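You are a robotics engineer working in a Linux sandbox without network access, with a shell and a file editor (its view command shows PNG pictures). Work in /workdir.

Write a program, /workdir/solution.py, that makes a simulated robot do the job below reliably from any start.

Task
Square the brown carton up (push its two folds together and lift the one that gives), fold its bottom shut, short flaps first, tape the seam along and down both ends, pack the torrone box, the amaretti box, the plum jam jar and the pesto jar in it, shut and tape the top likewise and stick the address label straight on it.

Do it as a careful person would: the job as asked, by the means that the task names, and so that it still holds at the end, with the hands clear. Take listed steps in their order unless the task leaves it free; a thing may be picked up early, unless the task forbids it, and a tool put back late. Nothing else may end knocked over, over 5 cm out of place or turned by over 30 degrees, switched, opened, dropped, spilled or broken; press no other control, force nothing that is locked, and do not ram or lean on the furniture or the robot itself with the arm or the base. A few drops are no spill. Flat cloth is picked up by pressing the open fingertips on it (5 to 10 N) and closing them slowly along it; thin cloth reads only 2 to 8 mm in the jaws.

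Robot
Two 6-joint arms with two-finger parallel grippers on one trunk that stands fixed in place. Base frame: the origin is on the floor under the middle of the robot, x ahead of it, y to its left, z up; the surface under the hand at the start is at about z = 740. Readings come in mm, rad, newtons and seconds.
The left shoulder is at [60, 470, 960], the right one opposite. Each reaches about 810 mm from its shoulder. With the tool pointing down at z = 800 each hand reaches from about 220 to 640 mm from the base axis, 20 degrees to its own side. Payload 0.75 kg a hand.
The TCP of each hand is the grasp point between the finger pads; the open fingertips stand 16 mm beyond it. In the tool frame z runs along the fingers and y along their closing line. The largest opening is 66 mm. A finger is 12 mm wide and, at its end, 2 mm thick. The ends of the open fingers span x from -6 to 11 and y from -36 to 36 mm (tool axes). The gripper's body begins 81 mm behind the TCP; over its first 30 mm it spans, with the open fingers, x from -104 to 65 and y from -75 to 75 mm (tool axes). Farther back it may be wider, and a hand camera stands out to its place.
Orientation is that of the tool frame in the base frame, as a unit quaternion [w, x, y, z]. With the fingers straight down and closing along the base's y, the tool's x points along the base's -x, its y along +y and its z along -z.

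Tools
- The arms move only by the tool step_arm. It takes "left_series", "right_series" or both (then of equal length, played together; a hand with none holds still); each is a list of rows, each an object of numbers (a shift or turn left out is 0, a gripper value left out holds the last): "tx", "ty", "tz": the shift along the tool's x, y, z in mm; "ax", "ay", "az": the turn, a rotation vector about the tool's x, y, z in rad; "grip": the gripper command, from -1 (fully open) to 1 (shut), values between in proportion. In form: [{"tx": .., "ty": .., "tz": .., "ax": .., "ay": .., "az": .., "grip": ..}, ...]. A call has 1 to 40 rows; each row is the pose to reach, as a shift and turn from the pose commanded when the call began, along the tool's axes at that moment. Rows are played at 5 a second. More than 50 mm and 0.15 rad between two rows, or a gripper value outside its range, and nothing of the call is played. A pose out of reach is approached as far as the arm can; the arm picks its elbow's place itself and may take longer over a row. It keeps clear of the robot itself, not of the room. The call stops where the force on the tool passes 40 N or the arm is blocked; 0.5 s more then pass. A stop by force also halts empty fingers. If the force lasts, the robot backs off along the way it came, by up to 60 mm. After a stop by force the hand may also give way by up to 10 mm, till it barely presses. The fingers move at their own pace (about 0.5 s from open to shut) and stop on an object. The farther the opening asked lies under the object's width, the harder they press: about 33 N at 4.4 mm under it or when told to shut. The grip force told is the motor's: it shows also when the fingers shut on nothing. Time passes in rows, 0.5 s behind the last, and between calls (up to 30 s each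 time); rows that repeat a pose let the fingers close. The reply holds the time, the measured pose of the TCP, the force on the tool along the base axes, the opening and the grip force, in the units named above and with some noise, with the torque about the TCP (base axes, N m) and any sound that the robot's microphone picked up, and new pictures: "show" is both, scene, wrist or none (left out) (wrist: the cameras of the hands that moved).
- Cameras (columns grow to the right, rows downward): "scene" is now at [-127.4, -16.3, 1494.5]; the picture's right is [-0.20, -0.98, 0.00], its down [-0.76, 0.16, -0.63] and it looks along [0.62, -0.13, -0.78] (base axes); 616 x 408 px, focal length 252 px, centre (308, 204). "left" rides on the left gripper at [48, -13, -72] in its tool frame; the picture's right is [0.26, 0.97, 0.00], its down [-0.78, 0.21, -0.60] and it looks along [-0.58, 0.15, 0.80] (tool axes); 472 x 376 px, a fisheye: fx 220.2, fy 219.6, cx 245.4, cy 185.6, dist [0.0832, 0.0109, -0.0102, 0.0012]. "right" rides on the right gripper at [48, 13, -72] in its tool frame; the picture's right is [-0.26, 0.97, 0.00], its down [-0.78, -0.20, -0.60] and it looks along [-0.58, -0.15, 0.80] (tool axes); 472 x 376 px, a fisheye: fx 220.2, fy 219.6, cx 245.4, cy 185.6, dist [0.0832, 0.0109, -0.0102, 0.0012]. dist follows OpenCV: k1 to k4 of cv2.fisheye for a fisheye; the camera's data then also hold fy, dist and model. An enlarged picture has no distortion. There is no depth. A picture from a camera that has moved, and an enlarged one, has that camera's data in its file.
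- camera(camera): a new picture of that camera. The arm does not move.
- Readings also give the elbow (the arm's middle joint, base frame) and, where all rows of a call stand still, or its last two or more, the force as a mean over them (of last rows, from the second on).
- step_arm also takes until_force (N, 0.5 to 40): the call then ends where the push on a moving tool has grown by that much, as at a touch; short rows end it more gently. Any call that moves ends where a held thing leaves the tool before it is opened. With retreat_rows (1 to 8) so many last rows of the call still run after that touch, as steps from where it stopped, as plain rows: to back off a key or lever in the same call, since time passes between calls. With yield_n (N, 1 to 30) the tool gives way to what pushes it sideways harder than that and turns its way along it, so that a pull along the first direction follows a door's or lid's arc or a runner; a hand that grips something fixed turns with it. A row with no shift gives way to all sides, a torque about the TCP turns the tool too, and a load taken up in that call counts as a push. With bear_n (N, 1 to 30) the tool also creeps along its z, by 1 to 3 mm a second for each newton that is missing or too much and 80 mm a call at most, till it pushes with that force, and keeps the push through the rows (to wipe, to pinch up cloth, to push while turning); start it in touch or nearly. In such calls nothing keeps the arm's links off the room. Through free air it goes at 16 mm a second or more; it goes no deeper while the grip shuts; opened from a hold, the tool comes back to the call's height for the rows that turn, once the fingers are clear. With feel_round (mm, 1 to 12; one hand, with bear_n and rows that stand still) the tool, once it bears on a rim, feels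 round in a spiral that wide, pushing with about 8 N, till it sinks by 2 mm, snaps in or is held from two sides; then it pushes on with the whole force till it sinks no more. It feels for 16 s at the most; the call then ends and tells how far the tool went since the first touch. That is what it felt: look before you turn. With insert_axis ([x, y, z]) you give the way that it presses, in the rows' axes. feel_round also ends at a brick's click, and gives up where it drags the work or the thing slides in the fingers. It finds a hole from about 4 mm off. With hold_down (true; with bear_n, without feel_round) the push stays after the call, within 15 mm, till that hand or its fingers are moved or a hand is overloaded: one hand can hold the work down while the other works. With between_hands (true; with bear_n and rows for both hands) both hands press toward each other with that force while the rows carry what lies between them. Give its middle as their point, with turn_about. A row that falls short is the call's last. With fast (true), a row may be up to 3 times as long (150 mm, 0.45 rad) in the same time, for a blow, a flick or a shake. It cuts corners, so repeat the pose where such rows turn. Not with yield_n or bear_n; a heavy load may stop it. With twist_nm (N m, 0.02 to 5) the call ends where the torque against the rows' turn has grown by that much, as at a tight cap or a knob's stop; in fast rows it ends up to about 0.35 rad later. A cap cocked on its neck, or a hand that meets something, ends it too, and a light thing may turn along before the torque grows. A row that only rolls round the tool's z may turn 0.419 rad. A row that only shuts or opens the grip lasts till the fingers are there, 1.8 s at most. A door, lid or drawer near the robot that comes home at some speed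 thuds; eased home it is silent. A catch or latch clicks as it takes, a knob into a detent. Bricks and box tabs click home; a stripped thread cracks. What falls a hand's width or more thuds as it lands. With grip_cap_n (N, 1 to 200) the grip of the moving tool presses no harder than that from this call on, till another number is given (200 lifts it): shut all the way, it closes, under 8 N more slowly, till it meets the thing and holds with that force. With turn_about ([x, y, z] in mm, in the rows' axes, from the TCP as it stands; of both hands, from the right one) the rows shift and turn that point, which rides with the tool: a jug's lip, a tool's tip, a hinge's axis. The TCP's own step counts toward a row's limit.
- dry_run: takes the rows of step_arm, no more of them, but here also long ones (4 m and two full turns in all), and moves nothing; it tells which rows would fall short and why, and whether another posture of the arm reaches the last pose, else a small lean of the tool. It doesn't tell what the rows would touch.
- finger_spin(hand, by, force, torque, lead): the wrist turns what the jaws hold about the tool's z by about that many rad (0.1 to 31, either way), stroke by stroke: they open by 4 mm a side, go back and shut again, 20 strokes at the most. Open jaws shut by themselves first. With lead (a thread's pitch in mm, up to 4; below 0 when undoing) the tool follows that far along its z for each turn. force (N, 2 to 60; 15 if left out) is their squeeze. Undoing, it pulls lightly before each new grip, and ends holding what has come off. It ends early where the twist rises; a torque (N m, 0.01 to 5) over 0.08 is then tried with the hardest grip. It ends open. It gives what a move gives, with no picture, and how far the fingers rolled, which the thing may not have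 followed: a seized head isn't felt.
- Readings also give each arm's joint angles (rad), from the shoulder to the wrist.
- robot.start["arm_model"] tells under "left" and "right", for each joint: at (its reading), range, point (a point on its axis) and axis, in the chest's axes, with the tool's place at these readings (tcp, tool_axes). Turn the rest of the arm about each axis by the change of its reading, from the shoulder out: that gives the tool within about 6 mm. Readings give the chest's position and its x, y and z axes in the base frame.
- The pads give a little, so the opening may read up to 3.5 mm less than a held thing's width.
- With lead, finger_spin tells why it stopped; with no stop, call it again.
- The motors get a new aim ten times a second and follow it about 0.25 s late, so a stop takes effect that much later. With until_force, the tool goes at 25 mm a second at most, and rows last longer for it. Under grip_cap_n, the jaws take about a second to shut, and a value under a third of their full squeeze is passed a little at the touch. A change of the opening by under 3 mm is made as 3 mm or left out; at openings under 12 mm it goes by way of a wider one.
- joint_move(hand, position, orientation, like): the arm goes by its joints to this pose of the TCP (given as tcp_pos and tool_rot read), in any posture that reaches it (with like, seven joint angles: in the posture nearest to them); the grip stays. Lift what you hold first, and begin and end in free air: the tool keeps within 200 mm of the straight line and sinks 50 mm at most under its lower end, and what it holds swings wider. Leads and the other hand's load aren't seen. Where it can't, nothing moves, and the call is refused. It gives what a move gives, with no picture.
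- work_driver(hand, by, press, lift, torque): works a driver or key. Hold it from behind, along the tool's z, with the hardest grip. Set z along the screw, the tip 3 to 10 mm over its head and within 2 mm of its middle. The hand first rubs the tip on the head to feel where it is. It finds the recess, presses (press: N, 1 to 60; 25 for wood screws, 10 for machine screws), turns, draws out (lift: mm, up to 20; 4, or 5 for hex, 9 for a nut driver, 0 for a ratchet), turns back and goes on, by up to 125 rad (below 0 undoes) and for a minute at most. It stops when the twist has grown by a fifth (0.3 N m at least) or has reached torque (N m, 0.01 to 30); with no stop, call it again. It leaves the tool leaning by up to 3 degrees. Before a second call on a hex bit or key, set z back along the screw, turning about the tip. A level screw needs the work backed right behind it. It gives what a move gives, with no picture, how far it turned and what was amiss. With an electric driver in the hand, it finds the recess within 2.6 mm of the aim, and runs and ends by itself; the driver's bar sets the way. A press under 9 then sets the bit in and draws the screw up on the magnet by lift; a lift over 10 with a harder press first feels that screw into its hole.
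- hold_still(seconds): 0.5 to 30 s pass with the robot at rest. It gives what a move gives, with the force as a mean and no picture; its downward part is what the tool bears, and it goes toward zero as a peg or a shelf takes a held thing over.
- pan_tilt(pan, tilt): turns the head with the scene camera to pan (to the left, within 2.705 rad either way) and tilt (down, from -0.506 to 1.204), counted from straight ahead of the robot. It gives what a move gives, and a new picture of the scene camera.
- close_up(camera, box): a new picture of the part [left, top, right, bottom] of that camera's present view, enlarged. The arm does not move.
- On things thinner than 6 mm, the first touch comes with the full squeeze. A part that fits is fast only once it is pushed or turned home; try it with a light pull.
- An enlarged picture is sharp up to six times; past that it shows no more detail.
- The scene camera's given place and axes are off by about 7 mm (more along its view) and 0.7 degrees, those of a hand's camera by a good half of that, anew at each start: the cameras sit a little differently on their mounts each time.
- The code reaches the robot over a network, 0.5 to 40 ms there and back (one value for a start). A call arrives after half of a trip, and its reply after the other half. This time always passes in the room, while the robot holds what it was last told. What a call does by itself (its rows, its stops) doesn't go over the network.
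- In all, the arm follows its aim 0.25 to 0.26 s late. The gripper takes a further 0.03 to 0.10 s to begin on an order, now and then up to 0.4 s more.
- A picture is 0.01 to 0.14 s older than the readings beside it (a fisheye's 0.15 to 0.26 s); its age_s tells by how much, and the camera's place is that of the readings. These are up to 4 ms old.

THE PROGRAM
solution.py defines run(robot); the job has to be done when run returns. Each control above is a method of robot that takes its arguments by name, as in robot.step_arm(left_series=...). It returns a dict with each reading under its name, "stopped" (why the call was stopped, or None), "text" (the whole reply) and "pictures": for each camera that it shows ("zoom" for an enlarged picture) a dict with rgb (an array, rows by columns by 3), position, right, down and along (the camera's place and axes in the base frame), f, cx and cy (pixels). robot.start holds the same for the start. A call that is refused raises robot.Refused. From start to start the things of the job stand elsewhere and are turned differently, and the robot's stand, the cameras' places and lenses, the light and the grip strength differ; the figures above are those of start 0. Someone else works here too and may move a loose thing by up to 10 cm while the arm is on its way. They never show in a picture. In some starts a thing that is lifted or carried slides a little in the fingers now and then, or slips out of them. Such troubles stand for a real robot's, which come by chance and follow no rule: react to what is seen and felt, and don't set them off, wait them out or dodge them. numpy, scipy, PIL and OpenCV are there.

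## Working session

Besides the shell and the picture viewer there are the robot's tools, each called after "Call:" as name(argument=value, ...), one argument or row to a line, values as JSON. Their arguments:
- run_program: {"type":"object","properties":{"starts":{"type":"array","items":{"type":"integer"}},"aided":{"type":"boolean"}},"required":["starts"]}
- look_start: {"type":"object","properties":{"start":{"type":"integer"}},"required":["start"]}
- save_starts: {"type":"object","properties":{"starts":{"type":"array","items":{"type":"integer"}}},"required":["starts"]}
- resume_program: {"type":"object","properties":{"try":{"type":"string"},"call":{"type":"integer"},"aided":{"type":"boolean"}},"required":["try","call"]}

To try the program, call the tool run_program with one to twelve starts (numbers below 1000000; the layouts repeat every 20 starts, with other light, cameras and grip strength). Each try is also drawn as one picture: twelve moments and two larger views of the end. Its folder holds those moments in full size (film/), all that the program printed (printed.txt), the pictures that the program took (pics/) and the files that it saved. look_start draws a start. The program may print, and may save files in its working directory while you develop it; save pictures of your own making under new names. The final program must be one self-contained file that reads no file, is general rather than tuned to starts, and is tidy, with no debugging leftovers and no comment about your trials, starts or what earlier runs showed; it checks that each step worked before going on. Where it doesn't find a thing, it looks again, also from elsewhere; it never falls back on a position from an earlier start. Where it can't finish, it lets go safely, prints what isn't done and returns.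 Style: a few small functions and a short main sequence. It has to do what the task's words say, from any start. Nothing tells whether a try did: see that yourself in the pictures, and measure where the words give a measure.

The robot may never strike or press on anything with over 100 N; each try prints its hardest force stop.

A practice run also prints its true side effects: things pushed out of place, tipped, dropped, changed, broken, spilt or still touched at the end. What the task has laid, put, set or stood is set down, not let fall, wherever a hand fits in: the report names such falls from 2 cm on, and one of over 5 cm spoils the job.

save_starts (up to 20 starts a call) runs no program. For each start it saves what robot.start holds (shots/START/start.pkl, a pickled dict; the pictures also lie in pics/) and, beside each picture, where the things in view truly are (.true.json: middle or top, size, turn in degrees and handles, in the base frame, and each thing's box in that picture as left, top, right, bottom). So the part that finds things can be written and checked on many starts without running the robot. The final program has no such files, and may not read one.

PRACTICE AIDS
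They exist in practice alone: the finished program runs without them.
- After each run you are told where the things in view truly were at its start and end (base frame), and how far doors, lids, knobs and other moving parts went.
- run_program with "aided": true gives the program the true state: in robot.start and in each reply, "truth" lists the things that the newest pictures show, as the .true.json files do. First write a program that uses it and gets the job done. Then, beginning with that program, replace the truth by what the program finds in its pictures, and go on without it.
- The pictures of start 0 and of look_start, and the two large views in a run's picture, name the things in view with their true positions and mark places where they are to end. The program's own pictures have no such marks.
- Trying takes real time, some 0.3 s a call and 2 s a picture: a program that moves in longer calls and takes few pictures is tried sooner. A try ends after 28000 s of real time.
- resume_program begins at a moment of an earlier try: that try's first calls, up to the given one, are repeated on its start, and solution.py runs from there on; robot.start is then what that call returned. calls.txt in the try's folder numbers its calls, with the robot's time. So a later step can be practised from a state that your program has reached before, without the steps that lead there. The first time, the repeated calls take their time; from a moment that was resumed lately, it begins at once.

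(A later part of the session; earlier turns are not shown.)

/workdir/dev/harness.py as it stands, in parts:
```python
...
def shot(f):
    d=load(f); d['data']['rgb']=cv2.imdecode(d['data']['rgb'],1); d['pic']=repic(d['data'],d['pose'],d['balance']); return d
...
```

Call:
run_program(
  starts=[1,2,3,6,9,11,12,16,18,19],
  aided=true,
)

```text
start 1: the program ran to its end; ended at 103 s after 92 calls; force stops 0; side effects: none; picture: runs/056_start1/film.png
truly, at the start (base frame, mm): brown carton middle [468.0, -93.0, 742.0], turned -92.0 degrees; torrone box middle [485.0, 149.0, 755.0], turned 35.0 degrees; brown carton inside top [419.0, -91.0, 823.0], turned -92.0 degrees; amaretti box middle [477.0, 274.0, 758.0], turned -5.0 degrees; plum jam jar middle [339.0, 110.0, 770.0], turned -73.0 degrees; pesto jar middle [298.0, 189.0, 770.0], turned -90.0 degrees; address label middle [620.0, 188.0, 815.0], turned -74.0 degrees; brown carton left bottom flap middle [377.0, -54.0, 748.0], turned to 0.0 degrees (shut 90.0, open 0.0); brown carton front bottom flap middle [372.0, -89.0, 742.0], turned to 0.0 degrees (shut 90.0, open 0.0); brown carton back bottom flap middle [365.0, -248.0, 751.0], turned to 0.0 degrees (shut 90.0, open 0.0); brown carton left wall middle [470.0, -58.0, 748.0], turned to 2.0 degrees (shut 90.0, open 0.0); label feeder middle [645.0, 195.0, 777.0], turned -74.0 degrees; brown carton back wall middle [461.0, -253.0, 751.0], turned to 178.0 degrees (shut 90.0, open 0.0); brown carton left top flap middle [562.0, -62.0, 748.0], turned to 0.0 degrees (shut 90.0, open 0.0); brown carton front top flap middle [565.0, -97.0, 742.0], turned to 0.0 degrees (shut 90.0, open 0.0); brown carton back top flap middle [558.0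, -257.0, 751.0], turned to 0.0 degrees (shut 90.0, open 0.0)
truly, at the end (base frame, mm): brown carton middle [468.0, -93.0, 742.0], turned -92.0 degrees; torrone box middle [485.0, 149.0, 755.0], turned 35.0 degrees; brown carton inside top [419.0, -91.0, 823.0], turned -92.0 degrees; amaretti box middle [477.0, 274.0, 758.0], turned -5.0 degrees; plum jam jar middle [339.0, 110.0, 770.0], turned -73.0 degrees; pesto jar middle [298.0, 189.0, 770.0], turned -90.0 degrees; address label middle [620.0, 188.0, 815.0], turned -74.0 degrees; red tape gun middle [553.0, -468.0, 769.0], turned 11.0 degrees; brown carton right bottom flap middle [368.0, -284.0, 745.0], turned to -0.0 degrees (shut 90.0, open 0.0); brown carton right wall middle [460.0, -288.0, 745.0], turned to 2.0 degrees (shut 90.0, open 0.0); brown carton back bottom flap middle [365.0, -248.0, 751.0], turned to 0.0 degrees (shut 90.0, open 0.0); brown carton back wall middle [461.0, -253.0, 751.0], turned to 178.0 degrees (shut 90.0, open 0.0); brown carton back top flap middle [558.0, -257.0, 751.0], turned to 0.0 degrees (shut 90.0, open 0.0)
truly, parts that move: brown carton left bottom flap turns from 90 (shut) to 0 (open) degrees: 0 at the start, 0 to 0 on the way, 0 at the end; brown carton front bottom flap turns from 90 (shut) to 0 (open) degrees: 0 at the start, 0 to 0 on the way, 0 at the end; brown carton back bottom flap turns from 90 (shut) to 0 (open) degrees: 0 at the start, 0 to 0 on the way, 0 at the end; brown carton left wall turns from 90 (shut) to 0 (open) degrees: 2 at the start, 2 to 2 on the way, 2 at the end; brown carton back wall turns from 90 (shut) to 0 (open) degrees: 178 at the start, 178 to 178 on the way, 178 at the end; brown carton left top flap turns from 90 (shut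) to 0 (open) degrees: 0 at the start, 0 to 0 on the way, 0 at the end; brown carton front top flap turns from 90 (shut) to 0 (open) degrees: 0 at the start, 0 to 0 on the way, 0 at the end; brown carton back top flap turns from 90 (shut) to 0 (open) degrees: 0 at the start, 0 to 0 on the way, 0 at the end

start 2: the program ran to its end; ended at 102 s after 91 calls; force stops 0; side effects: none; picture: runs/056_start2/film.png
truly, at the start (base frame, mm): brown carton middle [387.0, -164.0, 742.0], turned -61.0 degrees; torrone box middle [315.0, 50.0, 755.0], turned -90.0 degrees; brown carton inside top [343.0, -187.0, 823.0], turned -61.0 degrees; amaretti box middle [397.0, 77.0, 758.0], turned -88.0 degrees; plum jam jar middle [237.0, -7.0, 770.0], turned 7.0 degrees; pesto jar middle [225.0, 67.0, 770.0], turned -88.0 degrees; address label middle [498.0, 108.0, 815.0], turned -82.0 degrees; label feeder middle [524.0, 111.0, 777.0], turned -82.0 degrees; brown carton left bottom flap middle [289.0, -177.0, 748.0], turned to 0.0 degrees (shut 90.0, open 0.0); brown carton left wall middle [370.0, -133.0, 748.0], turned to 2.0 degrees (shut 90.0, open 0.0); brown carton left top flap middle [451.0, -89.0, 748.0], turned to 0.0 degrees (shut 90.0, open 0.0); brown carton front bottom flap middle [302.0, -210.0, 742.0], turned to 0.0 degrees (shut 90.0, open 0.0); brown carton front top flap middle [471.0, -117.0, 742.0], turned to 0.0 degrees (shut 90.0, open 0.0); brown carton back bottom flap middle [379.0, -350.0, 751.0], turned to 0.0 degrees (shut 90.0, open 0.0); brown carton back wall middle [464.0, -304.0, 751.0], turned to 178.0 degrees (shut 90.0, open 0.0); brown carton back top flap middle [548.0, -258.0, 751.0], turned to 0.0 degrees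 (shut 90.0, open 0.0)
truly, at the end (base frame, mm): brown carton middle [387.0, -164.0, 742.0], turned -61.0 degrees; torrone box middle [315.0, 50.0, 755.0], turned -90.0 degrees; brown carton inside top [343.0, -187.0, 823.0], turned -61.0 degrees; amaretti box middle [397.0, 77.0, 758.0], turned -88.0 degrees; plum jam jar middle [237.0, -7.0, 770.0], turned 7.0 degrees; pesto jar middle [225.0, 67.0, 770.0], turned -88.0 degrees; address label middle [498.0, 108.0, 815.0], turned -82.0 degrees; red tape gun middle [456.0, -547.0, 769.0], turned 31.0 degrees; brown carton back bottom flap middle [379.0, -350.0, 751.0], turned to 0.0 degrees (shut 90.0, open 0.0); brown carton back wall middle [464.0, -304.0, 751.0], turned to 178.0 degrees (shut 90.0, open 0.0); brown carton back top flap middle [548.0, -258.0, 751.0], turned to 0.0 degrees (shut 90.0, open 0.0); brown carton front bottom flap middle [302.0, -210.0, 742.0], turned to 0.0 degrees (shut 90.0, open 0.0); brown carton left bottom flap middle [289.0, -177.0, 748.0], turned to 0.0 degrees (shut 90.0, open 0.0); brown carton left wall middle [370.0, -133.0, 748.0], turned to 2.0 degrees (shut 90.0, open 0.0)
truly, parts that move: brown carton left bottom flap turns from 90 (shut) to 0 (open) degrees: 0 at the start, 0 to 0 on the way, 0 at the end; brown carton left wall turns from 90 (shut) to 0 (open) degrees: 2 at the start, 2 to 2 on the way, 2 at the end; brown carton left top flap turns from 90 (shut) to 0 (open) degrees: 0 at the start, 0 to 0 on the way, 0 at the end; brown carton front bottom flap turns from 90 (shut) to 0 (open) degrees: 0 at the start, 0 to 0 on the way, 0 at the end; brown carton front top flap turns from 90 (shut) to 0 (open) degrees: 0 at the start, 0 to 0 on the way,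 0 at the end; brown carton back bottom flap turns from 90 (shut) to 0 (open) degrees: 0 at the start, 0 to 0 on the way, 0 at the end; brown carton back wall turns from 90 (shut) to 0 (open) degrees: 178 at the start, 178 to 178 on the way, 178 at the end; brown carton back top flap turns from 90 (shut) to 0 (open) degrees: 0 at the start, 0 to 0 on the way, 0 at the end

start 3: the program ran to its end; ended at 95 s after 92 calls; force stops 0; side effects: none; picture: runs/056_start3/film.png
truly, at the start (base frame, mm): brown carton middle [383.0, -190.0, 742.0], turned -107.0 degrees; torrone box middle [313.0, 33.0, 755.0], turned 51.0 degrees; brown carton inside top [336.0, -176.0, 823.0], turned -107.0 degrees; amaretti box middle [447.0, 56.0, 758.0], turned -80.0 degrees; plum jam jar middle [270.0, 156.0, 770.0], turned 31.0 degrees; pesto jar middle [434.0, 205.0, 770.0], turned 59.0 degrees; address label middle [558.0, 45.0, 815.0], turned -97.0 degrees; brown carton left bottom flap middle [305.0, -130.0, 748.0], turned to 0.0 degrees (shut 90.0, open 0.0); brown carton left wall middle [393.0, -156.0, 748.0], turned to 2.0 degrees (shut 90.0, open 0.0); brown carton front bottom flap middle [291.0, -162.0, 742.0], turned to 0.0 degrees (shut 90.0, open 0.0); brown carton left top flap middle [482.0, -183.0, 748.0], turned to 0.0 degrees (shut 90.0, open 0.0); brown carton front top flap middle [475.0, -218.0, 742.0], turned to 0.0 degrees (shut 90.0, open 0.0); brown carton back bottom flap middle [244.0, -315.0, 751.0], turned to 0.0 degrees (shut 90.0, open 0.0); brown carton back wall middle [337.0, -343.0, 751.0], turned to 178.0 degrees (shut 90.0, open 0.0); label feeder middle [584.0, 42.0, 777.0], turned -97.0 degrees; brown carton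 back top flap middle [429.0, -371.0, 751.0], turned to 0.0 degrees (shut 90.0, open 0.0)
truly, at the end (base frame, mm): brown carton middle [383.0, -190.0, 742.0], turned -107.0 degrees; torrone box middle [313.0, 33.0, 755.0], turned 51.0 degrees; brown carton inside top [336.0, -176.0, 823.0], turned -107.0 degrees; amaretti box middle [447.0, 56.0, 758.0], turned -80.0 degrees; plum jam jar middle [270.0, 156.0, 770.0], turned 31.0 degrees; pesto jar middle [434.0, 205.0, 770.0], turned 59.0 degrees; address label middle [558.0, 45.0, 815.0], turned -97.0 degrees; red tape gun middle [442.0, -546.0, 769.0], turned -2.0 degrees; brown carton back top flap middle [429.0, -371.0, 751.0], turned to 0.0 degrees (shut 90.0, open 0.0); brown carton back wall middle [337.0, -343.0, 751.0], turned to 178.0 degrees (shut 90.0, open 0.0); brown carton back bottom flap middle [244.0, -315.0, 751.0], turned to 0.0 degrees (shut 90.0, open 0.0); brown carton front top flap middle [475.0, -218.0, 742.0], turned to 0.0 degrees (shut 90.0, open 0.0); brown carton left top flap middle [482.0, -183.0, 748.0], turned to 0.0 degrees (shut 90.0, open 0.0); brown carton left wall middle [393.0, -156.0, 748.0], turned to 2.0 degrees (shut 90.0, open 0.0); brown carton front bottom flap middle [291.0, -162.0, 742.0], turned to 0.0 degrees (shut 90.0, open 0.0)
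truly, parts that move: brown carton left bottom flap turns from 90 (shut) to 0 (open) degrees: 0 at the start, 0 to 0 on the way, 0 at the end; brown carton left wall turns from 90 (shut) to 0 (open) degrees: 2 at the start, 2 to 2 on the way, 2 at the end; brown carton front bottom flap turns from 90 (shut) to 0 (open) degrees: 0 at the start, 0 to 0 on the way, 0 at the end; brown carton left top flap turns from 90 (shut) to 0 (open) degrees: 0 at the start, 0 to 0 on the way, 0 at the end; brown carton front top flap turns from 90 (shut) to 0 (open) degrees: 0 at the start, 0 to 0 on the way, 0 at the end; brown carton back bottom flap turns from 90 (shut) to 0 (open) degrees: 0 at the start, 0 to 0 on the way, 0 at the end; brown carton back wall turns from 90 (shut) to 0 (open) degrees: 178 at the start, 178 to 178 on the way, 178 at the end; brown carton back top flap turns from 90 (shut) to 0 (open) degrees: 0 at the start, 0 to 0 on the way, 0 at the end

start 6: the program ran to its end; ended at 103 s after 93 calls; force stops 0; side effects: none; picture: runs/056_start6/film.png
truly, at the start (base frame, mm): brown carton middle [372.0, -134.0, 742.0], turned -99.0 degrees; torrone box middle [318.0, 86.0, 755.0], turned -98.0 degrees; brown carton inside top [323.0, -126.0, 823.0], turned -99.0 degrees; amaretti box middle [368.0, 254.0, 758.0], turned 61.0 degrees; plum jam jar middle [399.0, 83.0, 770.0], turned -1.0 degrees; pesto jar middle [232.0, 165.0, 770.0], turned -177.0 degrees; address label middle [506.0, 173.0, 815.0], turned -90.0 degrees; brown carton left wall middle [377.0, -99.0, 748.0], turned to 2.0 degrees (shut 90.0, open 0.0); brown carton left bottom flap middle [286.0, -85.0, 748.0], turned to 0.0 degrees (shut 90.0,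 open 0.0); brown carton front bottom flap middle [277.0, -119.0, 742.0], turned to 0.0 degrees (shut 90.0, open 0.0); brown carton left top flap middle [469.0, -113.0, 748.0], turned to 0.0 degrees (shut 90.0, open 0.0); label feeder middle [532.0, 173.0, 777.0], turned -90.0 degrees; brown carton front top flap middle [467.0, -148.0, 742.0], turned to 0.0 degrees (shut 90.0, open 0.0); brown carton back wall middle [348.0, -292.0, 751.0], turned to 178.0 degrees (shut 90.0, open 0.0); brown carton back bottom flap middle [253.0, -277.0, 751.0], turned to 0.0 degrees (shut 90.0, open 0.0); brown carton back top flap middle [443.0, -306.0, 751.0], turned to 0.0 degrees (shut 90.0, open 0.0)
truly, at the end (base frame, mm): brown carton middle [372.0, -134.0, 742.0], turned -99.0 degrees; torrone box middle [318.0, 86.0, 755.0], turned -98.0 degrees; brown carton inside top [323.0, -126.0, 823.0], turned -99.0 degrees; amaretti box middle [368.0, 254.0, 758.0], turned 61.0 degrees; plum jam jar middle [399.0, 83.0, 770.0], turned -1.0 degrees; pesto jar middle [232.0, 165.0, 770.0], turned -177.0 degrees; address label middle [506.0, 173.0, 815.0], turned -90.0 degrees; red tape gun middle [443.0, -499.0, 769.0], turned 7.0 degrees; brown carton right wall middle [342.0, -327.0, 745.0], turned to 2.0 degrees (shut 90.0, open 0.0); brown carton back top flap middle [443.0, -306.0, 751.0], turned to 0.0 degrees (shut 90.0, open 0.0); brown carton back wall middle [348.0, -292.0, 751.0], turned to 178.0 degrees (shut 90.0, open 0.0); brown carton right bottom flap middle [251.0, -312.0, 745.0], turned to -0.0 degrees (shut 90.0, open 0.0); brown carton back bottom flap middle [253.0, -277.0, 751.0], turned to 0.0 degrees (shut 90.0, open 0.0); label feeder middle [532.0,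 173.0, 777.0], turned -90.0 degrees; leaflet middle [625.0, -162.0, 873.0], turned -95.0 degrees; brown carton front top flap middle [467.0, -148.0, 742.0], turned to 0.0 degrees (shut 90.0, open 0.0)
truly, parts that move: brown carton left wall turns from 90 (shut) to 0 (open) degrees: 2 at the start, 2 to 2 on the way, 2 at the end; brown carton left bottom flap turns from 90 (shut) to 0 (open) degrees: 0 at the start, 0 to 0 on the way, 0 at the end; brown carton front bottom flap turns from 90 (shut) to 0 (open) degrees: 0 at the start, 0 to 0 on the way, 0 at the end; brown carton left top flap turns from 90 (shut) to 0 (open) degrees: 0 at the start, 0 to 0 on the way, 0 at the end; brown carton front top flap turns from 90 (shut) to 0 (open) degrees: 0 at the start, 0 to 0 on the way, 0 at the end; brown carton back wall turns from 90 (shut) to 0 (open) degrees: 178 at the start, 178 to 178 on the way, 178 at the end; brown carton back bottom flap turns from 90 (shut) to 0 (open) degrees: 0 at the start, 0 to 0 on the way, 0 at the end; brown carton back top flap turns from 90 (shut) to 0 (open) degrees: 0 at the start, 0 to 0 on the way, 0 at the end

start 9: the program ran to its end; ended at 103 s after 94 calls; force stops 0; side effects: none; picture: runs/056_start9/film.png
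truly, at the start (base frame, mm): brown carton middle [459.0, -55.0, 742.0], turned -91.0 degrees; torrone box middle [362.0, 163.0, 755.0], turned -100.0 degrees; brown carton inside top [409.0, -54.0, 823.0], turned -91.0 degrees; amaretti box middle [469.0, 149.0, 758.0], turned -90.0 degrees; plum jam jar middle [280.0, 98.0, 770.0], turned 72.0 degrees; pesto jar middle [276.0, 253.0, 770.0], turned -102.0 degrees; address label middle [601.0, 145.0, 815.0], turned -63.0 degrees; brown carton front bottom flap middle [362.0, -53.0, 742.0], turned to 0.0 degrees (shut 90.0, open 0.0); brown carton left bottom flap middle [367.0, -18.0, 748.0], turned to 0.0 degrees (shut 90.0, open 0.0); brown carton back bottom flap middle [360.0, -213.0, 751.0], turned to 0.0 degrees (shut 90.0, open 0.0); brown carton left wall middle [459.0, -20.0, 748.0], turned to 2.0 degrees (shut 90.0, open 0.0); brown carton back wall middle [456.0, -215.0, 751.0], turned to 178.0 degrees (shut 90.0, open 0.0); brown carton left top flap middle [552.0, -21.0, 748.0], turned to 0.0 degrees (shut 90.0, open 0.0); brown carton front top flap middle [555.0, -57.0, 742.0], turned to 0.0 degrees (shut 90.0, open 0.0); label feeder middle [624.0, 157.0, 777.0], turned -63.0 degrees; brown carton back top flap middle [552.0, -217.0, 751.0], turned to 0.0 degrees (shut 90.0, open 0.0)
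truly, at the end (base frame, mm): torrone box middle [362.0, 163.0, 755.0], turned -100.0 degrees; brown carton inside top [409.0, -54.0, 823.0], turned -91.0 degrees; amaretti box middle [469.0, 149.0, 758.0], turned -90.0 degrees; plum jam jar middle [280.0, 98.0, 770.0], turned 72.0 degrees; pesto jar middle [276.0, 253.0, 770.0], turned -102.0 degrees; address label middle [601.0, 145.0, 815.0], turned -63.0 degrees; red tape gun middle [443.0, -488.0, 769.0], turned 33.0 degrees; brown carton right bottom flap middle [363.0, -249.0, 745.0], turned to -0.0 degrees (shut 90.0, open 0.0); brown carton right wall middle [455.0, -250.0, 745.0], turned to 2.0 degrees (shut 90.0, open 0.0); brown carton back bottom flap middle [360.0, -213.0, 751.0], turned to 0.0 degrees (shut 90.0, open 0.0); brown carton back wall middle [456.0, -215.0, 751.0], turned to 178.0 degrees (shut 90.0, open 0.0); brown carton back top flap middle [552.0, -217.0, 751.0], turned to 0.0 degrees (shut 90.0, open 0.0)
truly, parts that move: brown carton front bottom flap turns from 90 (shut) to 0 (open) degrees: 0 at the start, 0 to 0 on the way, 0 at the end; brown carton left bottom flap turns from 90 (shut) to 0 (open) degrees: 0 at the start, 0 to 0 on the way, 0 at the end; brown carton back bottom flap turns from 90 (shut) to 0 (open) degrees: 0 at the start, 0 to 0 on the way, 0 at the end; brown carton left wall turns from 90 (shut) to 0 (open) degrees: 2 at the start, 2 to 2 on the way, 2 at the end; brown carton back wall turns from 90 (shut) to 0 (open) degrees: 178 at the start, 178 to 178 on the way, 178 at the end; brown carton left top flap turns from 90 (shut) to 0 (open) degrees: 0 at the start, 0 to 0 on the way, 0 at the end; brown carton front top flap turns from 90 (shut) to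 0 (open) degrees: 0 at the start, 0 to 0 on the way, 0 at the end; brown carton back top flap turns from 90 (shut) to 0 (open) degrees: 0 at the start, 0 to 0 on the way, 0 at the end

start 11: the program ran to its end; ended at 94 s after 89 calls; force stops 0; side effects: none; picture: runs/056_start11/film.png
truly, at the start (base frame, mm): brown carton middle [328.0, -267.0, 742.0], turned -74.0 degrees; torrone box middle [367.0, -11.0, 755.0], turned -99.0 degrees; brown carton inside top [280.0, -280.0, 823.0], turned -74.0 degrees; amaretti box middle [261.0, 157.0, 758.0], turned 171.0 degrees; plum jam jar middle [226.0, -59.0, 770.0], turned -86.0 degrees; pesto jar middle [222.0, 56.0, 770.0], turned -177.0 degrees; address label middle [500.0, 86.0, 815.0], turned -103.0 degrees; label feeder middle [526.0, 80.0, 777.0], turned -103.0 degrees; brown carton left top flap middle [407.0, -208.0, 748.0], turned to 0.0 degrees (shut 90.0, open 0.0); brown carton left wall middle [318.0, -233.0, 748.0], turned to 2.0 degrees (shut 90.0, open 0.0); brown carton left bottom flap middle [229.0, -258.0, 748.0], turned to 0.0 degrees (shut 90.0, open 0.0); brown carton front top flap middle [421.0, -240.0, 742.0], turned to 0.0 degrees (shut 90.0, open 0.0); brown carton front bottom flap middle [235.0, -293.0, 742.0], turned to 0.0 degrees (shut 90.0, open 0.0); brown carton back wall middle [372.0, -420.0, 751.0], turned to 178.0 degrees (shut 90.0, open 0.0); brown carton back top flap middle [464.0, -394.0, 751.0], turned to 0.0 degrees (shut 90.0, open 0.0); brown carton back bottom flap middle [279.0, -447.0, 751.0], turned to 0.0 degrees (shut 90.0, open 0.0)
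truly, at the end (base frame, mm): brown carton middle [328.0, -267.0, 742.0], turned -74.0 degrees; torrone box middle [367.0, -11.0, 755.0], turned -99.0 degrees; brown carton inside top [280.0, -280.0, 823.0], turned -74.0 degrees; amaretti box middle [261.0, 157.0, 758.0], turned 171.0 degrees; plum jam jar middle [226.0, -59.0, 770.0], turned -86.0 degrees; pesto jar middle [222.0, 56.0, 770.0], turned -177.0 degrees; address label middle [500.0, 86.0, 815.0], turned -103.0 degrees; brown carton back wall middle [372.0, -420.0, 751.0], turned to 178.0 degrees (shut 90.0, open 0.0); red tape gun middle [406.0, -612.0, 769.0], turned 7.0 degrees; brown carton back top flap middle [464.0, -394.0, 751.0], turned to 0.0 degrees (shut 90.0, open 0.0); brown carton back bottom flap middle [279.0, -447.0, 751.0], turned to 0.0 degrees (shut 90.0, open 0.0); brown carton front top flap middle [421.0, -240.0, 742.0], turned to 0.0 degrees (shut 90.0, open 0.0); brown carton front bottom flap middle [235.0, -293.0, 742.0], turned to 0.0 degrees (shut 90.0, open 0.0); brown carton left wall middle [318.0, -233.0, 748.0], turned to 2.0 degrees (shut 90.0, open 0.0); leaflet middle [711.0, -356.0, 873.0], turned -92.0 degrees; brown carton left top flap middle [407.0, -208.0, 748.0], turned to 0.0 degrees (shut 90.0, open 0.0)
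truly, parts that move: brown carton left top flap turns from 90 (shut) to 0 (open) degrees: 0 at the start, 0 to 0 on the way, 0 at the end; brown carton left wall turns from 90 (shut) to 0 (open) degrees: 2 at the start, 2 to 2 on the way, 2 at the end; brown carton left bottom flap turns from 90 (shut) to 0 (open) degrees: 0 at the start, 0 to 0 on the way, 0 at the end; brown carton front top flap turns from 90 (shut) to 0 (open) degrees: 0 at the start, 0 to 0 on the way, 0 at the end; brown carton front bottom flap turns from 90 (shut) to 0 (open) degrees: 0 at the start, 0 to 0 on the way, 0 at the end; brown carton back wall turns from 90 (shut) to 0 (open) degrees: 178 at the start, 178 to 178 on the way, 178 at the end; brown carton back top flap turns from 90 (shut) to 0 (open) degrees: 0 at the start, 0 to 0 on the way, 0 at the end; brown carton back bottom flap turns from 90 (shut) to 0 (open) degrees: 0 at the start, 0 to 0 on the way, 0 at the end

start 12: the program ran to its end; ended at 105 s after 98 calls; force stops 0; side effects: none; picture: runs/056_start12/film.png
truly, at the start (base frame, mm): brown carton middle [422.0, -136.0, 742.0], turned -68.0 degrees; torrone box middle [420.0, 95.0, 755.0], turned -84.0 degrees; brown carton inside top [376.0, -154.0, 823.0], turned -68.0 degrees; amaretti box middle [507.0, 107.0, 758.0], turned -74.0 degrees; plum jam jar middle [306.0, 66.0, 770.0], turned -82.0 degrees; pesto jar middle [366.0, 247.0, 770.0], turned -75.0 degrees; address label middle [626.0, 69.0, 815.0], turned -89.0 degrees; brown carton left bottom flap middle [323.0, -138.0, 748.0], turned to 0.0 degrees (shut 90.0, open 0.0); brown carton front bottom flap middle [333.0, -172.0, 742.0], turned to 0.0 degrees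 (shut 90.0, open 0.0); brown carton left wall middle [409.0, -103.0, 748.0], turned to 2.0 degrees (shut 90.0, open 0.0); brown carton back bottom flap middle [393.0, -320.0, 751.0], turned to 0.0 degrees (shut 90.0, open 0.0); brown carton left top flap middle [494.0, -68.0, 748.0], turned to 0.0 degrees (shut 90.0, open 0.0); brown carton back wall middle [483.0, -284.0, 751.0], turned to 178.0 degrees (shut 90.0, open 0.0); brown carton front top flap middle [511.0, -99.0, 742.0], turned to 0.0 degrees (shut 90.0, open 0.0); brown carton back top flap middle [572.0, -247.0, 751.0], turned to 0.0 degrees (shut 90.0, open 0.0); label feeder middle [652.0, 70.0, 777.0], turned -89.0 degrees
truly, at the end (base frame, mm): torrone box middle [420.0, 95.0, 755.0], turned -84.0 degrees; brown carton inside top [376.0, -154.0, 823.0], turned -68.0 degrees; amaretti box middle [507.0, 107.0, 758.0], turned -74.0 degrees; plum jam jar middle [306.0, 66.0, 770.0], turned -82.0 degrees; pesto jar middle [366.0, 247.0, 770.0], turned -75.0 degrees; address label middle [626.0, 69.0, 815.0], turned -89.0 degrees; red tape gun middle [447.0, -508.0, 769.0], turned 16.0 degrees; brown carton back bottom flap middle [393.0, -320.0, 751.0], turned to 0.0 degrees (shut 90.0, open 0.0); brown carton back wall middle [483.0, -284.0, 751.0], turned to 178.0 degrees (shut 90.0, open 0.0); brown carton back top flap middle [572.0, -247.0, 751.0], turned to 0.0 degrees (shut 90.0, open 0.0); brown carton front bottom flap middle [333.0, -172.0, 742.0], turned to 0.0 degrees (shut 90.0, open 0.0); brown carton left bottom flap middle [323.0, -138.0, 748.0], turned to 0.0 degrees (shut 90.0, open 0.0)
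truly, parts that move: brown carton left bottom flap turns from 90 (shut) to 0 (open) degrees: 0 at the start, 0 to 0 on the way, 0 at the end; brown carton front bottom flap turns from 90 (shut) to 0 (open) degrees: 0 at the start, 0 to 0 on the way, 0 at the end; brown carton left wall turns from 90 (shut) to 0 (open) degrees: 2 at the start, 2 to 2 on the way, 2 at the end; brown carton back bottom flap turns from 90 (shut) to 0 (open) degrees: 0 at the start, 0 to 0 on the way, 0 at the end; brown carton left top flap turns from 90 (shut) to 0 (open) degrees: 0 at the start, 0 to 0 on the way, 0 at the end; brown carton back wall turns from 90 (shut) to 0 (open) degrees: 178 at the start, 178 to 178 on the way, 178 at the end; brown carton front top flap turns from 90 (shut) to 0 (open) degrees: 0 at the start, 0 to 0 on the way, 0 at the end; brown carton back top flap turns from 90 (shut) to 0 (open) degrees: 0 at the start, 0 to 0 on the way, 0 at the end

start 16: the program ran to its end; ended at 91 s after 89 calls; force stops 0; side effects: none; picture: runs/056_start16/film.png
truly, at the start (base frame, mm): brown carton middle [302.0, -201.0, 742.0], turned -97.0 degrees; torrone box middle [310.0, 45.0, 755.0], turned -89.0 degrees; brown carton inside top [253.0, -195.0, 823.0], turned -97.0 degrees; amaretti box middle [407.0, 106.0, 758.0], turned 63.0 degrees; plum jam jar middle [231.0, 5.0, 770.0], turned -101.0 degrees; pesto jar middle [238.0, 104.0, 770.0], turned -76.0 degrees; address label middle [556.0, 41.0, 815.0], turned -79.0 degrees; brown carton left top flap middle [398.0, -177.0, 748.0], turned to 0.0 degrees (shut 90.0, open 0.0); brown carton left wall middle [306.0, -166.0, 748.0], turned to 2.0 degrees (shut 90.0, open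 0.0); brown carton front top flap middle [398.0, -213.0, 742.0], turned to 0.0 degrees (shut 90.0, open 0.0); brown carton back top flap middle [378.0, -371.0, 751.0], turned to 0.0 degrees (shut 90.0, open 0.0); brown carton left bottom flap middle [215.0, -154.0, 748.0], turned to 0.0 degrees (shut 90.0, open 0.0); brown carton back wall middle [282.0, -359.0, 751.0], turned to 178.0 degrees (shut 90.0, open 0.0); brown carton front bottom flap middle [206.0, -189.0, 742.0], turned to 0.0 degrees (shut 90.0, open 0.0); brown carton back bottom flap middle [187.0, -347.0, 751.0], turned to 0.0 degrees (shut 90.0, open 0.0); label feeder middle [581.0, 46.0, 777.0], turned -79.0 degrees
truly, at the end (base frame, mm): torrone box middle [310.0, 45.0, 755.0], turned -89.0 degrees; brown carton inside top [253.0, -195.0, 823.0], turned -97.0 degrees; amaretti box middle [407.0, 106.0, 758.0], turned 63.0 degrees; plum jam jar middle [231.0, 5.0, 770.0], turned -101.0 degrees; pesto jar middle [238.0, 104.0, 770.0], turned -76.0 degrees; address label middle [556.0, 41.0, 815.0], turned -79.0 degrees; red tape gun middle [390.0, -578.0, 769.0], turned 22.0 degrees; brown carton back top flap middle [378.0, -371.0, 751.0], turned to 0.0 degrees (shut 90.0, open 0.0); brown carton back wall middle [282.0, -359.0, 751.0], turned to 178.0 degrees (shut 90.0, open 0.0); brown carton back bottom flap middle [187.0, -347.0, 751.0], turned to 0.0 degrees (shut 90.0, open 0.0); brown carton front top flap middle [398.0, -213.0, 742.0], turned to 0.0 degrees (shut 90.0, open 0.0); brown carton left top flap middle [398.0, -177.0, 748.0], turned to 0.0 degrees (shut 90.0, open 0.0); leaflet middle [716.0, -300.0, 873.0], turned -94.0 degrees; brown carton left wall middle [306.0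, -166.0, 748.0], turned to 2.0 degrees (shut 90.0, open 0.0)
truly, parts that move: brown carton left top flap turns from 90 (shut) to 0 (open) degrees: 0 at the start, 0 to 0 on the way, 0 at the end; brown carton left wall turns from 90 (shut) to 0 (open) degrees: 2 at the start, 2 to 2 on the way, 2 at the end; brown carton front top flap turns from 90 (shut) to 0 (open) degrees: 0 at the start, 0 to 0 on the way, 0 at the end; brown carton back top flap turns from 90 (shut) to 0 (open) degrees: 0 at the start, 0 to 0 on the way, 0 at the end; brown carton left bottom flap turns from 90 (shut) to 0 (open) degrees: 0 at the start, 0 to 0 on the way, 0 at the end; brown carton back wall turns from 90 (shut) to 0 (open) degrees: 178 at the start, 178 to 178 on the way, 178 at the end; brown carton front bottom flap turns from 90 (shut) to 0 (open) degrees: 0 at the start, 0 to 0 on the way, 0 at the end; brown carton back bottom flap turns from 90 (shut) to 0 (open) degrees: 0 at the start, 0 to 0 on the way, 0 at the end

start 18: the program ran to its end; ended at 99 s after 93 calls; force stops 0; side effects: none; picture: runs/056_start18/film.png
truly, at the start (base frame, mm): brown carton middle [390.0, -112.0, 742.0], turned -67.0 degrees; torrone box middle [409.0, 245.0, 755.0], turned -95.0 degrees; brown carton inside top [345.0, -131.0, 823.0], turned -67.0 degrees; amaretti box middle [524.0, 227.0, 758.0], turned -80.0 degrees; plum jam jar middle [527.0, 104.0, 770.0], turned 20.0 degrees; pesto jar middle [354.0, 94.0, 770.0], turned -74.0 degrees; address label middle [615.0, 177.0, 815.0], turned -96.0 degrees; brown carton left bottom flap middle [292.0, -116.0, 748.0], turned to 0.0 degrees (shut 90.0, open 0.0); brown carton front bottom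 flap middle [302.0, -149.0, 742.0], turned to 0.0 degrees (shut 90.0, open 0.0); brown carton left wall middle [377.0, -79.0, 748.0], turned to 2.0 degrees (shut 90.0, open 0.0); label feeder middle [641.0, 175.0, 777.0], turned -96.0 degrees; brown carton left top flap middle [462.0, -43.0, 748.0], turned to 0.0 degrees (shut 90.0, open 0.0); brown carton front top flap middle [479.0, -74.0, 742.0], turned to 0.0 degrees (shut 90.0, open 0.0); brown carton back bottom flap middle [364.0, -297.0, 751.0], turned to 0.0 degrees (shut 90.0, open 0.0); brown carton back wall middle [453.0, -259.0, 751.0], turned to 178.0 degrees (shut 90.0, open 0.0); brown carton back top flap middle [542.0, -221.0, 751.0], turned to 0.0 degrees (shut 90.0, open 0.0)
truly, at the end (base frame, mm): torrone box middle [409.0, 245.0, 755.0], turned -95.0 degrees; brown carton inside top [345.0, -131.0, 823.0], turned -67.0 degrees; amaretti box middle [524.0, 227.0, 758.0], turned -80.0 degrees; plum jam jar middle [527.0, 104.0, 770.0], turned 20.0 degrees; pesto jar middle [354.0, 94.0, 770.0], turned -74.0 degrees; address label middle [615.0, 177.0, 815.0], turned -96.0 degrees; red tape gun middle [498.0, -439.0, 769.0], turned -2.0 degrees; brown carton back bottom flap middle [364.0, -297.0, 751.0], turned to 0.0 degrees (shut 90.0, open 0.0); brown carton back wall middle [453.0, -259.0, 751.0], turned to 178.0 degrees (shut 90.0, open 0.0); brown carton back top flap middle [542.0, -221.0, 751.0], turned to 0.0 degrees (shut 90.0, open 0.0); brown carton front bottom flap middle [302.0, -149.0, 742.0], turned to 0.0 degrees (shut 90.0, open 0.0)
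truly, parts that move: brown carton left bottom flap turns from 90 (shut) to 0 (open) degrees: 0 at the start, 0 to 0 on the way, 0 at the end; brown carton front bottom flap turns from 90 (shut) to 0 (open) degrees: 0 at the start, 0 to 0 on the way, 0 at the end; brown carton left wall turns from 90 (shut) to 0 (open) degrees: 2 at the start, 2 to 2 on the way, 2 at the end; brown carton left top flap turns from 90 (shut) to 0 (open) degrees: 0 at the start, 0 to 0 on the way, 0 at the end; brown carton front top flap turns from 90 (shut) to 0 (open) degrees: 0 at the start, 0 to 0 on the way, 0 at the end; brown carton back bottom flap turns from 90 (shut) to 0 (open) degrees: 0 at the start, 0 to 0 on the way, 0 at the end; brown carton back wall turns from 90 (shut) to 0 (open) degrees: 178 at the start, 178 to 178 on the way, 178 at the end; brown carton back top flap turns from 90 (shut) to 0 (open) degrees: 0 at the start, 0 to 0 on the way, 0 at the end

start 19: the program ran to its end; ended at 98 s after 94 calls; force stops 0; side effects: none; picture: runs/056_start19/film.png
truly, at the start (base frame, mm): brown carton middle [386.0, -151.0, 742.0], turned -124.0 degrees; torrone box middle [296.0, 94.0, 755.0], turned -91.0 degrees; brown carton inside top [345.0, -124.0, 823.0], turned -124.0 degrees; amaretti box middle [393.0, 90.0, 758.0], turned -89.0 degrees; plum jam jar middle [262.0, 219.0, 770.0], turned -55.0 degrees; pesto jar middle [380.0, 220.0, 770.0], turned -88.0 degrees; address label middle [490.0, 82.0, 815.0], turned -77.0 degrees; brown carton left wall middle [405.0, -122.0, 748.0], turned to 2.0 degrees (shut 90.0, open 0.0); brown carton left top flap middle [482.0, -174.0, 748.0], turned to 0.0 degrees (shut 90.0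, open 0.0); brown carton front top flap middle [466.0, -205.0, 742.0], turned to 0.0 degrees (shut 90.0, open 0.0); brown carton back wall middle [297.0, -284.0, 751.0], turned to 178.0 degrees (shut 90.0, open 0.0); brown carton left bottom flap middle [329.0, -71.0, 748.0], turned to 0.0 degrees (shut 90.0, open 0.0); brown carton front bottom flap middle [306.0, -98.0, 742.0], turned to 0.0 degrees (shut 90.0, open 0.0); brown carton back top flap middle [377.0, -338.0, 751.0], turned to 0.0 degrees (shut 90.0, open 0.0); brown carton back bottom flap middle [217.0, -231.0, 751.0], turned to 0.0 degrees (shut 90.0, open 0.0); label feeder middle [515.0, 88.0, 777.0], turned -77.0 degrees
truly, at the end (base frame, mm): torrone box middle [296.0, 94.0, 755.0], turned -91.0 degrees; brown carton inside top [345.0, -124.0, 823.0], turned -124.0 degrees; amaretti box middle [393.0, 90.0, 758.0], turned -89.0 degrees; plum jam jar middle [262.0, 219.0, 770.0], turned -55.0 degrees; pesto jar middle [380.0, 220.0, 770.0], turned -88.0 degrees; address label middle [490.0, 82.0, 815.0], turned -77.0 degrees; red tape gun middle [358.0, -535.0, 769.0], turned 1.0 degrees; brown carton back top flap middle [377.0, -338.0, 751.0], turned to 0.0 degrees (shut 90.0, open 0.0); brown carton back wall middle [297.0, -284.0, 751.0], turned to 178.0 degrees (shut 90.0, open 0.0); brown carton front top flap middle [466.0, -205.0, 742.0], turned to 0.0 degrees (shut 90.0, open 0.0); brown carton back bottom flap middle [217.0, -231.0, 751.0], turned to 0.0 degrees (shut 90.0, open 0.0); brown carton left top flap middle [482.0, -174.0, 748.0], turned to 0.0 degrees (shut 90.0, open 0.0)
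truly, parts that move: brown carton left wall turns from 90 (shut) to 0 (open) degrees: 2 at the start, 2 to 2 on the way, 2 at the end; brown carton left top flap turns from 90 (shut) to 0 (open) degrees: 0 at the start, 0 to 0 on the way, 0 at the end; brown carton front top flap turns from 90 (shut) to 0 (open) degrees: 0 at the start, 0 to 0 on the way, 0 at the end; brown carton back wall turns from 90 (shut) to 0 (open) degrees: 178 at the start, 178 to 178 on the way, 178 at the end; brown carton left bottom flap turns from 90 (shut) to 0 (open) degrees: 0 at the start, 0 to 0 on the way, 0 at the end; brown carton front bottom flap turns from 90 (shut) to 0 (open) degrees: 0 at the start, 0 to 0 on the way, 0 at the end; brown carton back top flap turns from 90 (shut) to 0 (open) degrees: 0 at the start, 0 to 0 on the way, 0 at the end; brown carton back bottom flap turns from 90 (shut) to 0 (open) degrees: 0 at the start, 0 to 0 on the way, 0 at the end
```

```bash
cd /workdir
for r in runs/056_*; do echo $r; cut -c1-330 $r/say.txt | tail -6; done
```

```text
runs/056_start1
  File "/workdir/dev/sol.py", line 24, in check
    raise Trouble(what)
sol.Trouble: the views do not agree

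[472.1 -88.4  -2.2   2.   -0.    0.   -0.   -0. ] [468.0, -93.0, 742.0] -92.0 [ 2.1 -5.6 -1.4 -0.7 -0.4  0. ] [ 0.8  0.2 -0.2 -3.4 -0.4 -0.4 -0.   2.1  0.5 -0.1  0.2  0.9  1.8 -4.6  0.1 -0.5 -0. ] [ 1.3  0.2 -0.4 -3.1 -2.6 -2.8 -6.1  1.7 -0.5  0.2  0.1 -4.2 -1.5  1.9  0.3  0.1 -0.1]
== survey call 92 t 103 real 99
runs/056_start11
  File "/workdir/dev/sol.py", line 24, in check
    raise Trouble(what)
sol.Trouble: the views do not agree

[ 327.7 -272.8   16.2    2.     0.     0.    -0.    -0. ] [328.0, -267.0, 742.0] -74.0 [ -3.3   2.5 -18.6   1.    0.    0.1] [-2.  -0.5 -0.5  5.2  3.5 -0.4  3.4  0.3 -7.1 -0.6  0.2  4.  -0.9 -3.5  0.1  0.   0. ] [ 1.5  0.7  0.  -3.8 -0.5  0.4  0.  -5.6  2.  -0.2 -0.6 -1.8 -0.7 -7.2  0.2 -0.3  0. ]
== survey call 89 t 94 real 89
runs/056_start12
[ 418.7 -141.8   22.6    2.    -0.    -0.    -0.    -0. ] [422.0, -136.0, 742.0] -68.0 [-8.8  2.6 -4.7 -0.6  0.8 -0.9] [ 0.9  0.5  0.3 -2.9  0.7 -2.9 -1.  -6.5  2.7  0.1 -0.6  0.5  2.1  2.7  0.1  0.4  0.1] [ 0.7 -0.2  0.1 -1.4  1.3 -1.2  3.6 -7.4  0.8  0.1  0.3  1.1  0.4 -1.8  0.1  0.1 -0. ]
== survey call 98 t 105 real 103
runs/056_start16
[ 301.6 -199.8   -7.     2.     0.     0.     0.    -0. ] [302.0, -201.0, 742.0] -97.0 [  0.1   1.2 -15.7   1.3  -0.1  -0. ] [ 1.8 -0.2  0.  -4.7 -1.8 -2.3 -0.5  0.2  0.3  0.6 -0.  -6.4  2.6  8.   0.4 -0.1  0.1] [-0.3  0.3  0.1  1.1  0.6 -7.5  2.5 -0.3  0.5  0.2 -0.2 -5.5  0.4  3.6  0.2  0.  -0.3]
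== survey call 89 t 91 real 92
runs/056_start18
[ 395.  -113.9   23.     2.     0.     0.    -0.    -0. ] [390.0, -112.0, 742.0] -67.0 [ -4.5  -0.1 -11.6   0.   -0.3  -0.4] [ 0.3 -0.2  0.3 -0.6 -1.5  1.2  0.5 -1.6 -2.4 -0.  -0.2 -1.7  1.9  1.9  0.2 -0.1 -0.1] [-0.7  0.2  0.1  2.6 -1.6  1.5 -0.4 -5.7 -1.1  0.2 -0.2 -3.   0.1  5.6 -0.3 -0.7  0.1]
== survey call 93 t 99 real 93
runs/056_start19
[ 388.8 -147.4  -33.5    2.    -0.     0.    -0.     0. ] [386.0, -151.0, 742.0] -124.0 [ 0.1 -1.3 -7.8 -0.2 -0.6 -0.1] [ 0.3 -0.8  0.2 -2.5  0.3 -0.3  2.   0.1  2.4  0.3  1.1 -0.2  1.4  0.  -0.2 -0.3 -0. ] [-0.2 -0.9  0.1  2.  -2.2  2.4 -2.9 -0.1  0.6  0.   0.7  3.2  2.4  1.4  0.1  0.2  0.1]
== survey call 94 t 98 real 97
runs/056_start2
  File "/workdir/dev/sol.py", line 24, in check
    raise Trouble(what)
sol.Trouble: the views do not agree

[ 389.2 -164.9   28.7    2.    -0.     0.    -0.    -0. ] [387.0, -164.0, 742.0] -61.0 [-3.6 -1.3 -0.5 -0.1  0.1 -0.3] [ 0.2 -0.5  0.2 -1.2 -0.5  0.7 -2.3 -2.   1.5  0.4  0.2  6.5 -0.3 -5.4  0.3 -0.1 -0. ] [-0.8  0.2  0.5  2.5 -1.4 -3.9  0.2 -3.5  1.2  0.2 -0.3 -8.5 -1.8  3.6 -0.2 -0.  -0.1]
== survey call 91 t 102 real 99
runs/056_start3
[ 381.1 -192.7  -17.     2.    -0.     0.    -0.    -0. ] [383.0, -190.0, 742.0] -107.0 [ 0.2 -3.6  0.1 -0.9  0.3 -0.1] [-0.6  0.2  0.3  2.4 -0.8 -4.4 -0.7  1.2  3.5 -0.  -0.3 -2.7 -3.3 -1.6 -0.  -0.1  0.2] [ 1.3  0.5 -0.3 -4.   0.2  2.4 -3.3 -0.4  1.6 -0.1 -0.3  0.1 -3.7 -0.1 -0.2 -0.4  0.1]
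== survey call 92 t 96 real 95
runs/056_start6
  File "/workdir/dev/sol.py", line 24, in check
    raise Trouble(what)
sol.Trouble: the views do not agree

[ 366.4 -132.4   -8.7    2.     0.     0.     0.     0. ] [372.0, -134.0, 742.0] -99.0 [ -2.1   1.3 -21.7  -0.6   0.4   0. ] [ 0.8 -0.1  0.7 -2.9  0.   2.4 -1.8 -1.1  2.5  0.1  0.2 -2.  -1.1  2.2 -0.2 -0.2 -0.1] [ 0.   0.3 -0.2  1.3  2.7 -4.9  5.2 -2.5  2.8  0.2 -0.2  0.5 -4.7  0.8 -0.   0.2 -0.2]
== survey call 93 t 103 real 100
runs/056_start9
[454.9 -56.8  -0.8   2.    0.    0.    0.    0. ] [459.0, -55.0, 742.0] -91.0 [ -4.4  -5.2 -15.2  -0.2  -0.5  -0.3] [ 0.5  0.3 -0.  -1.7  0.3 -0.7 -2.  -2.1  0.  -0.1 -0.2 -4.3  3.9 -2.1 -0.2 -0.4 -0. ] [-0.6  0.2  0.2  2.1 -0.5  0.5 -3.9 -4.6  0.8  0.2 -0.3 -1.5  1.  -3.4  0.   0.3  0. ]
== survey call 94 t 103 real 102
```

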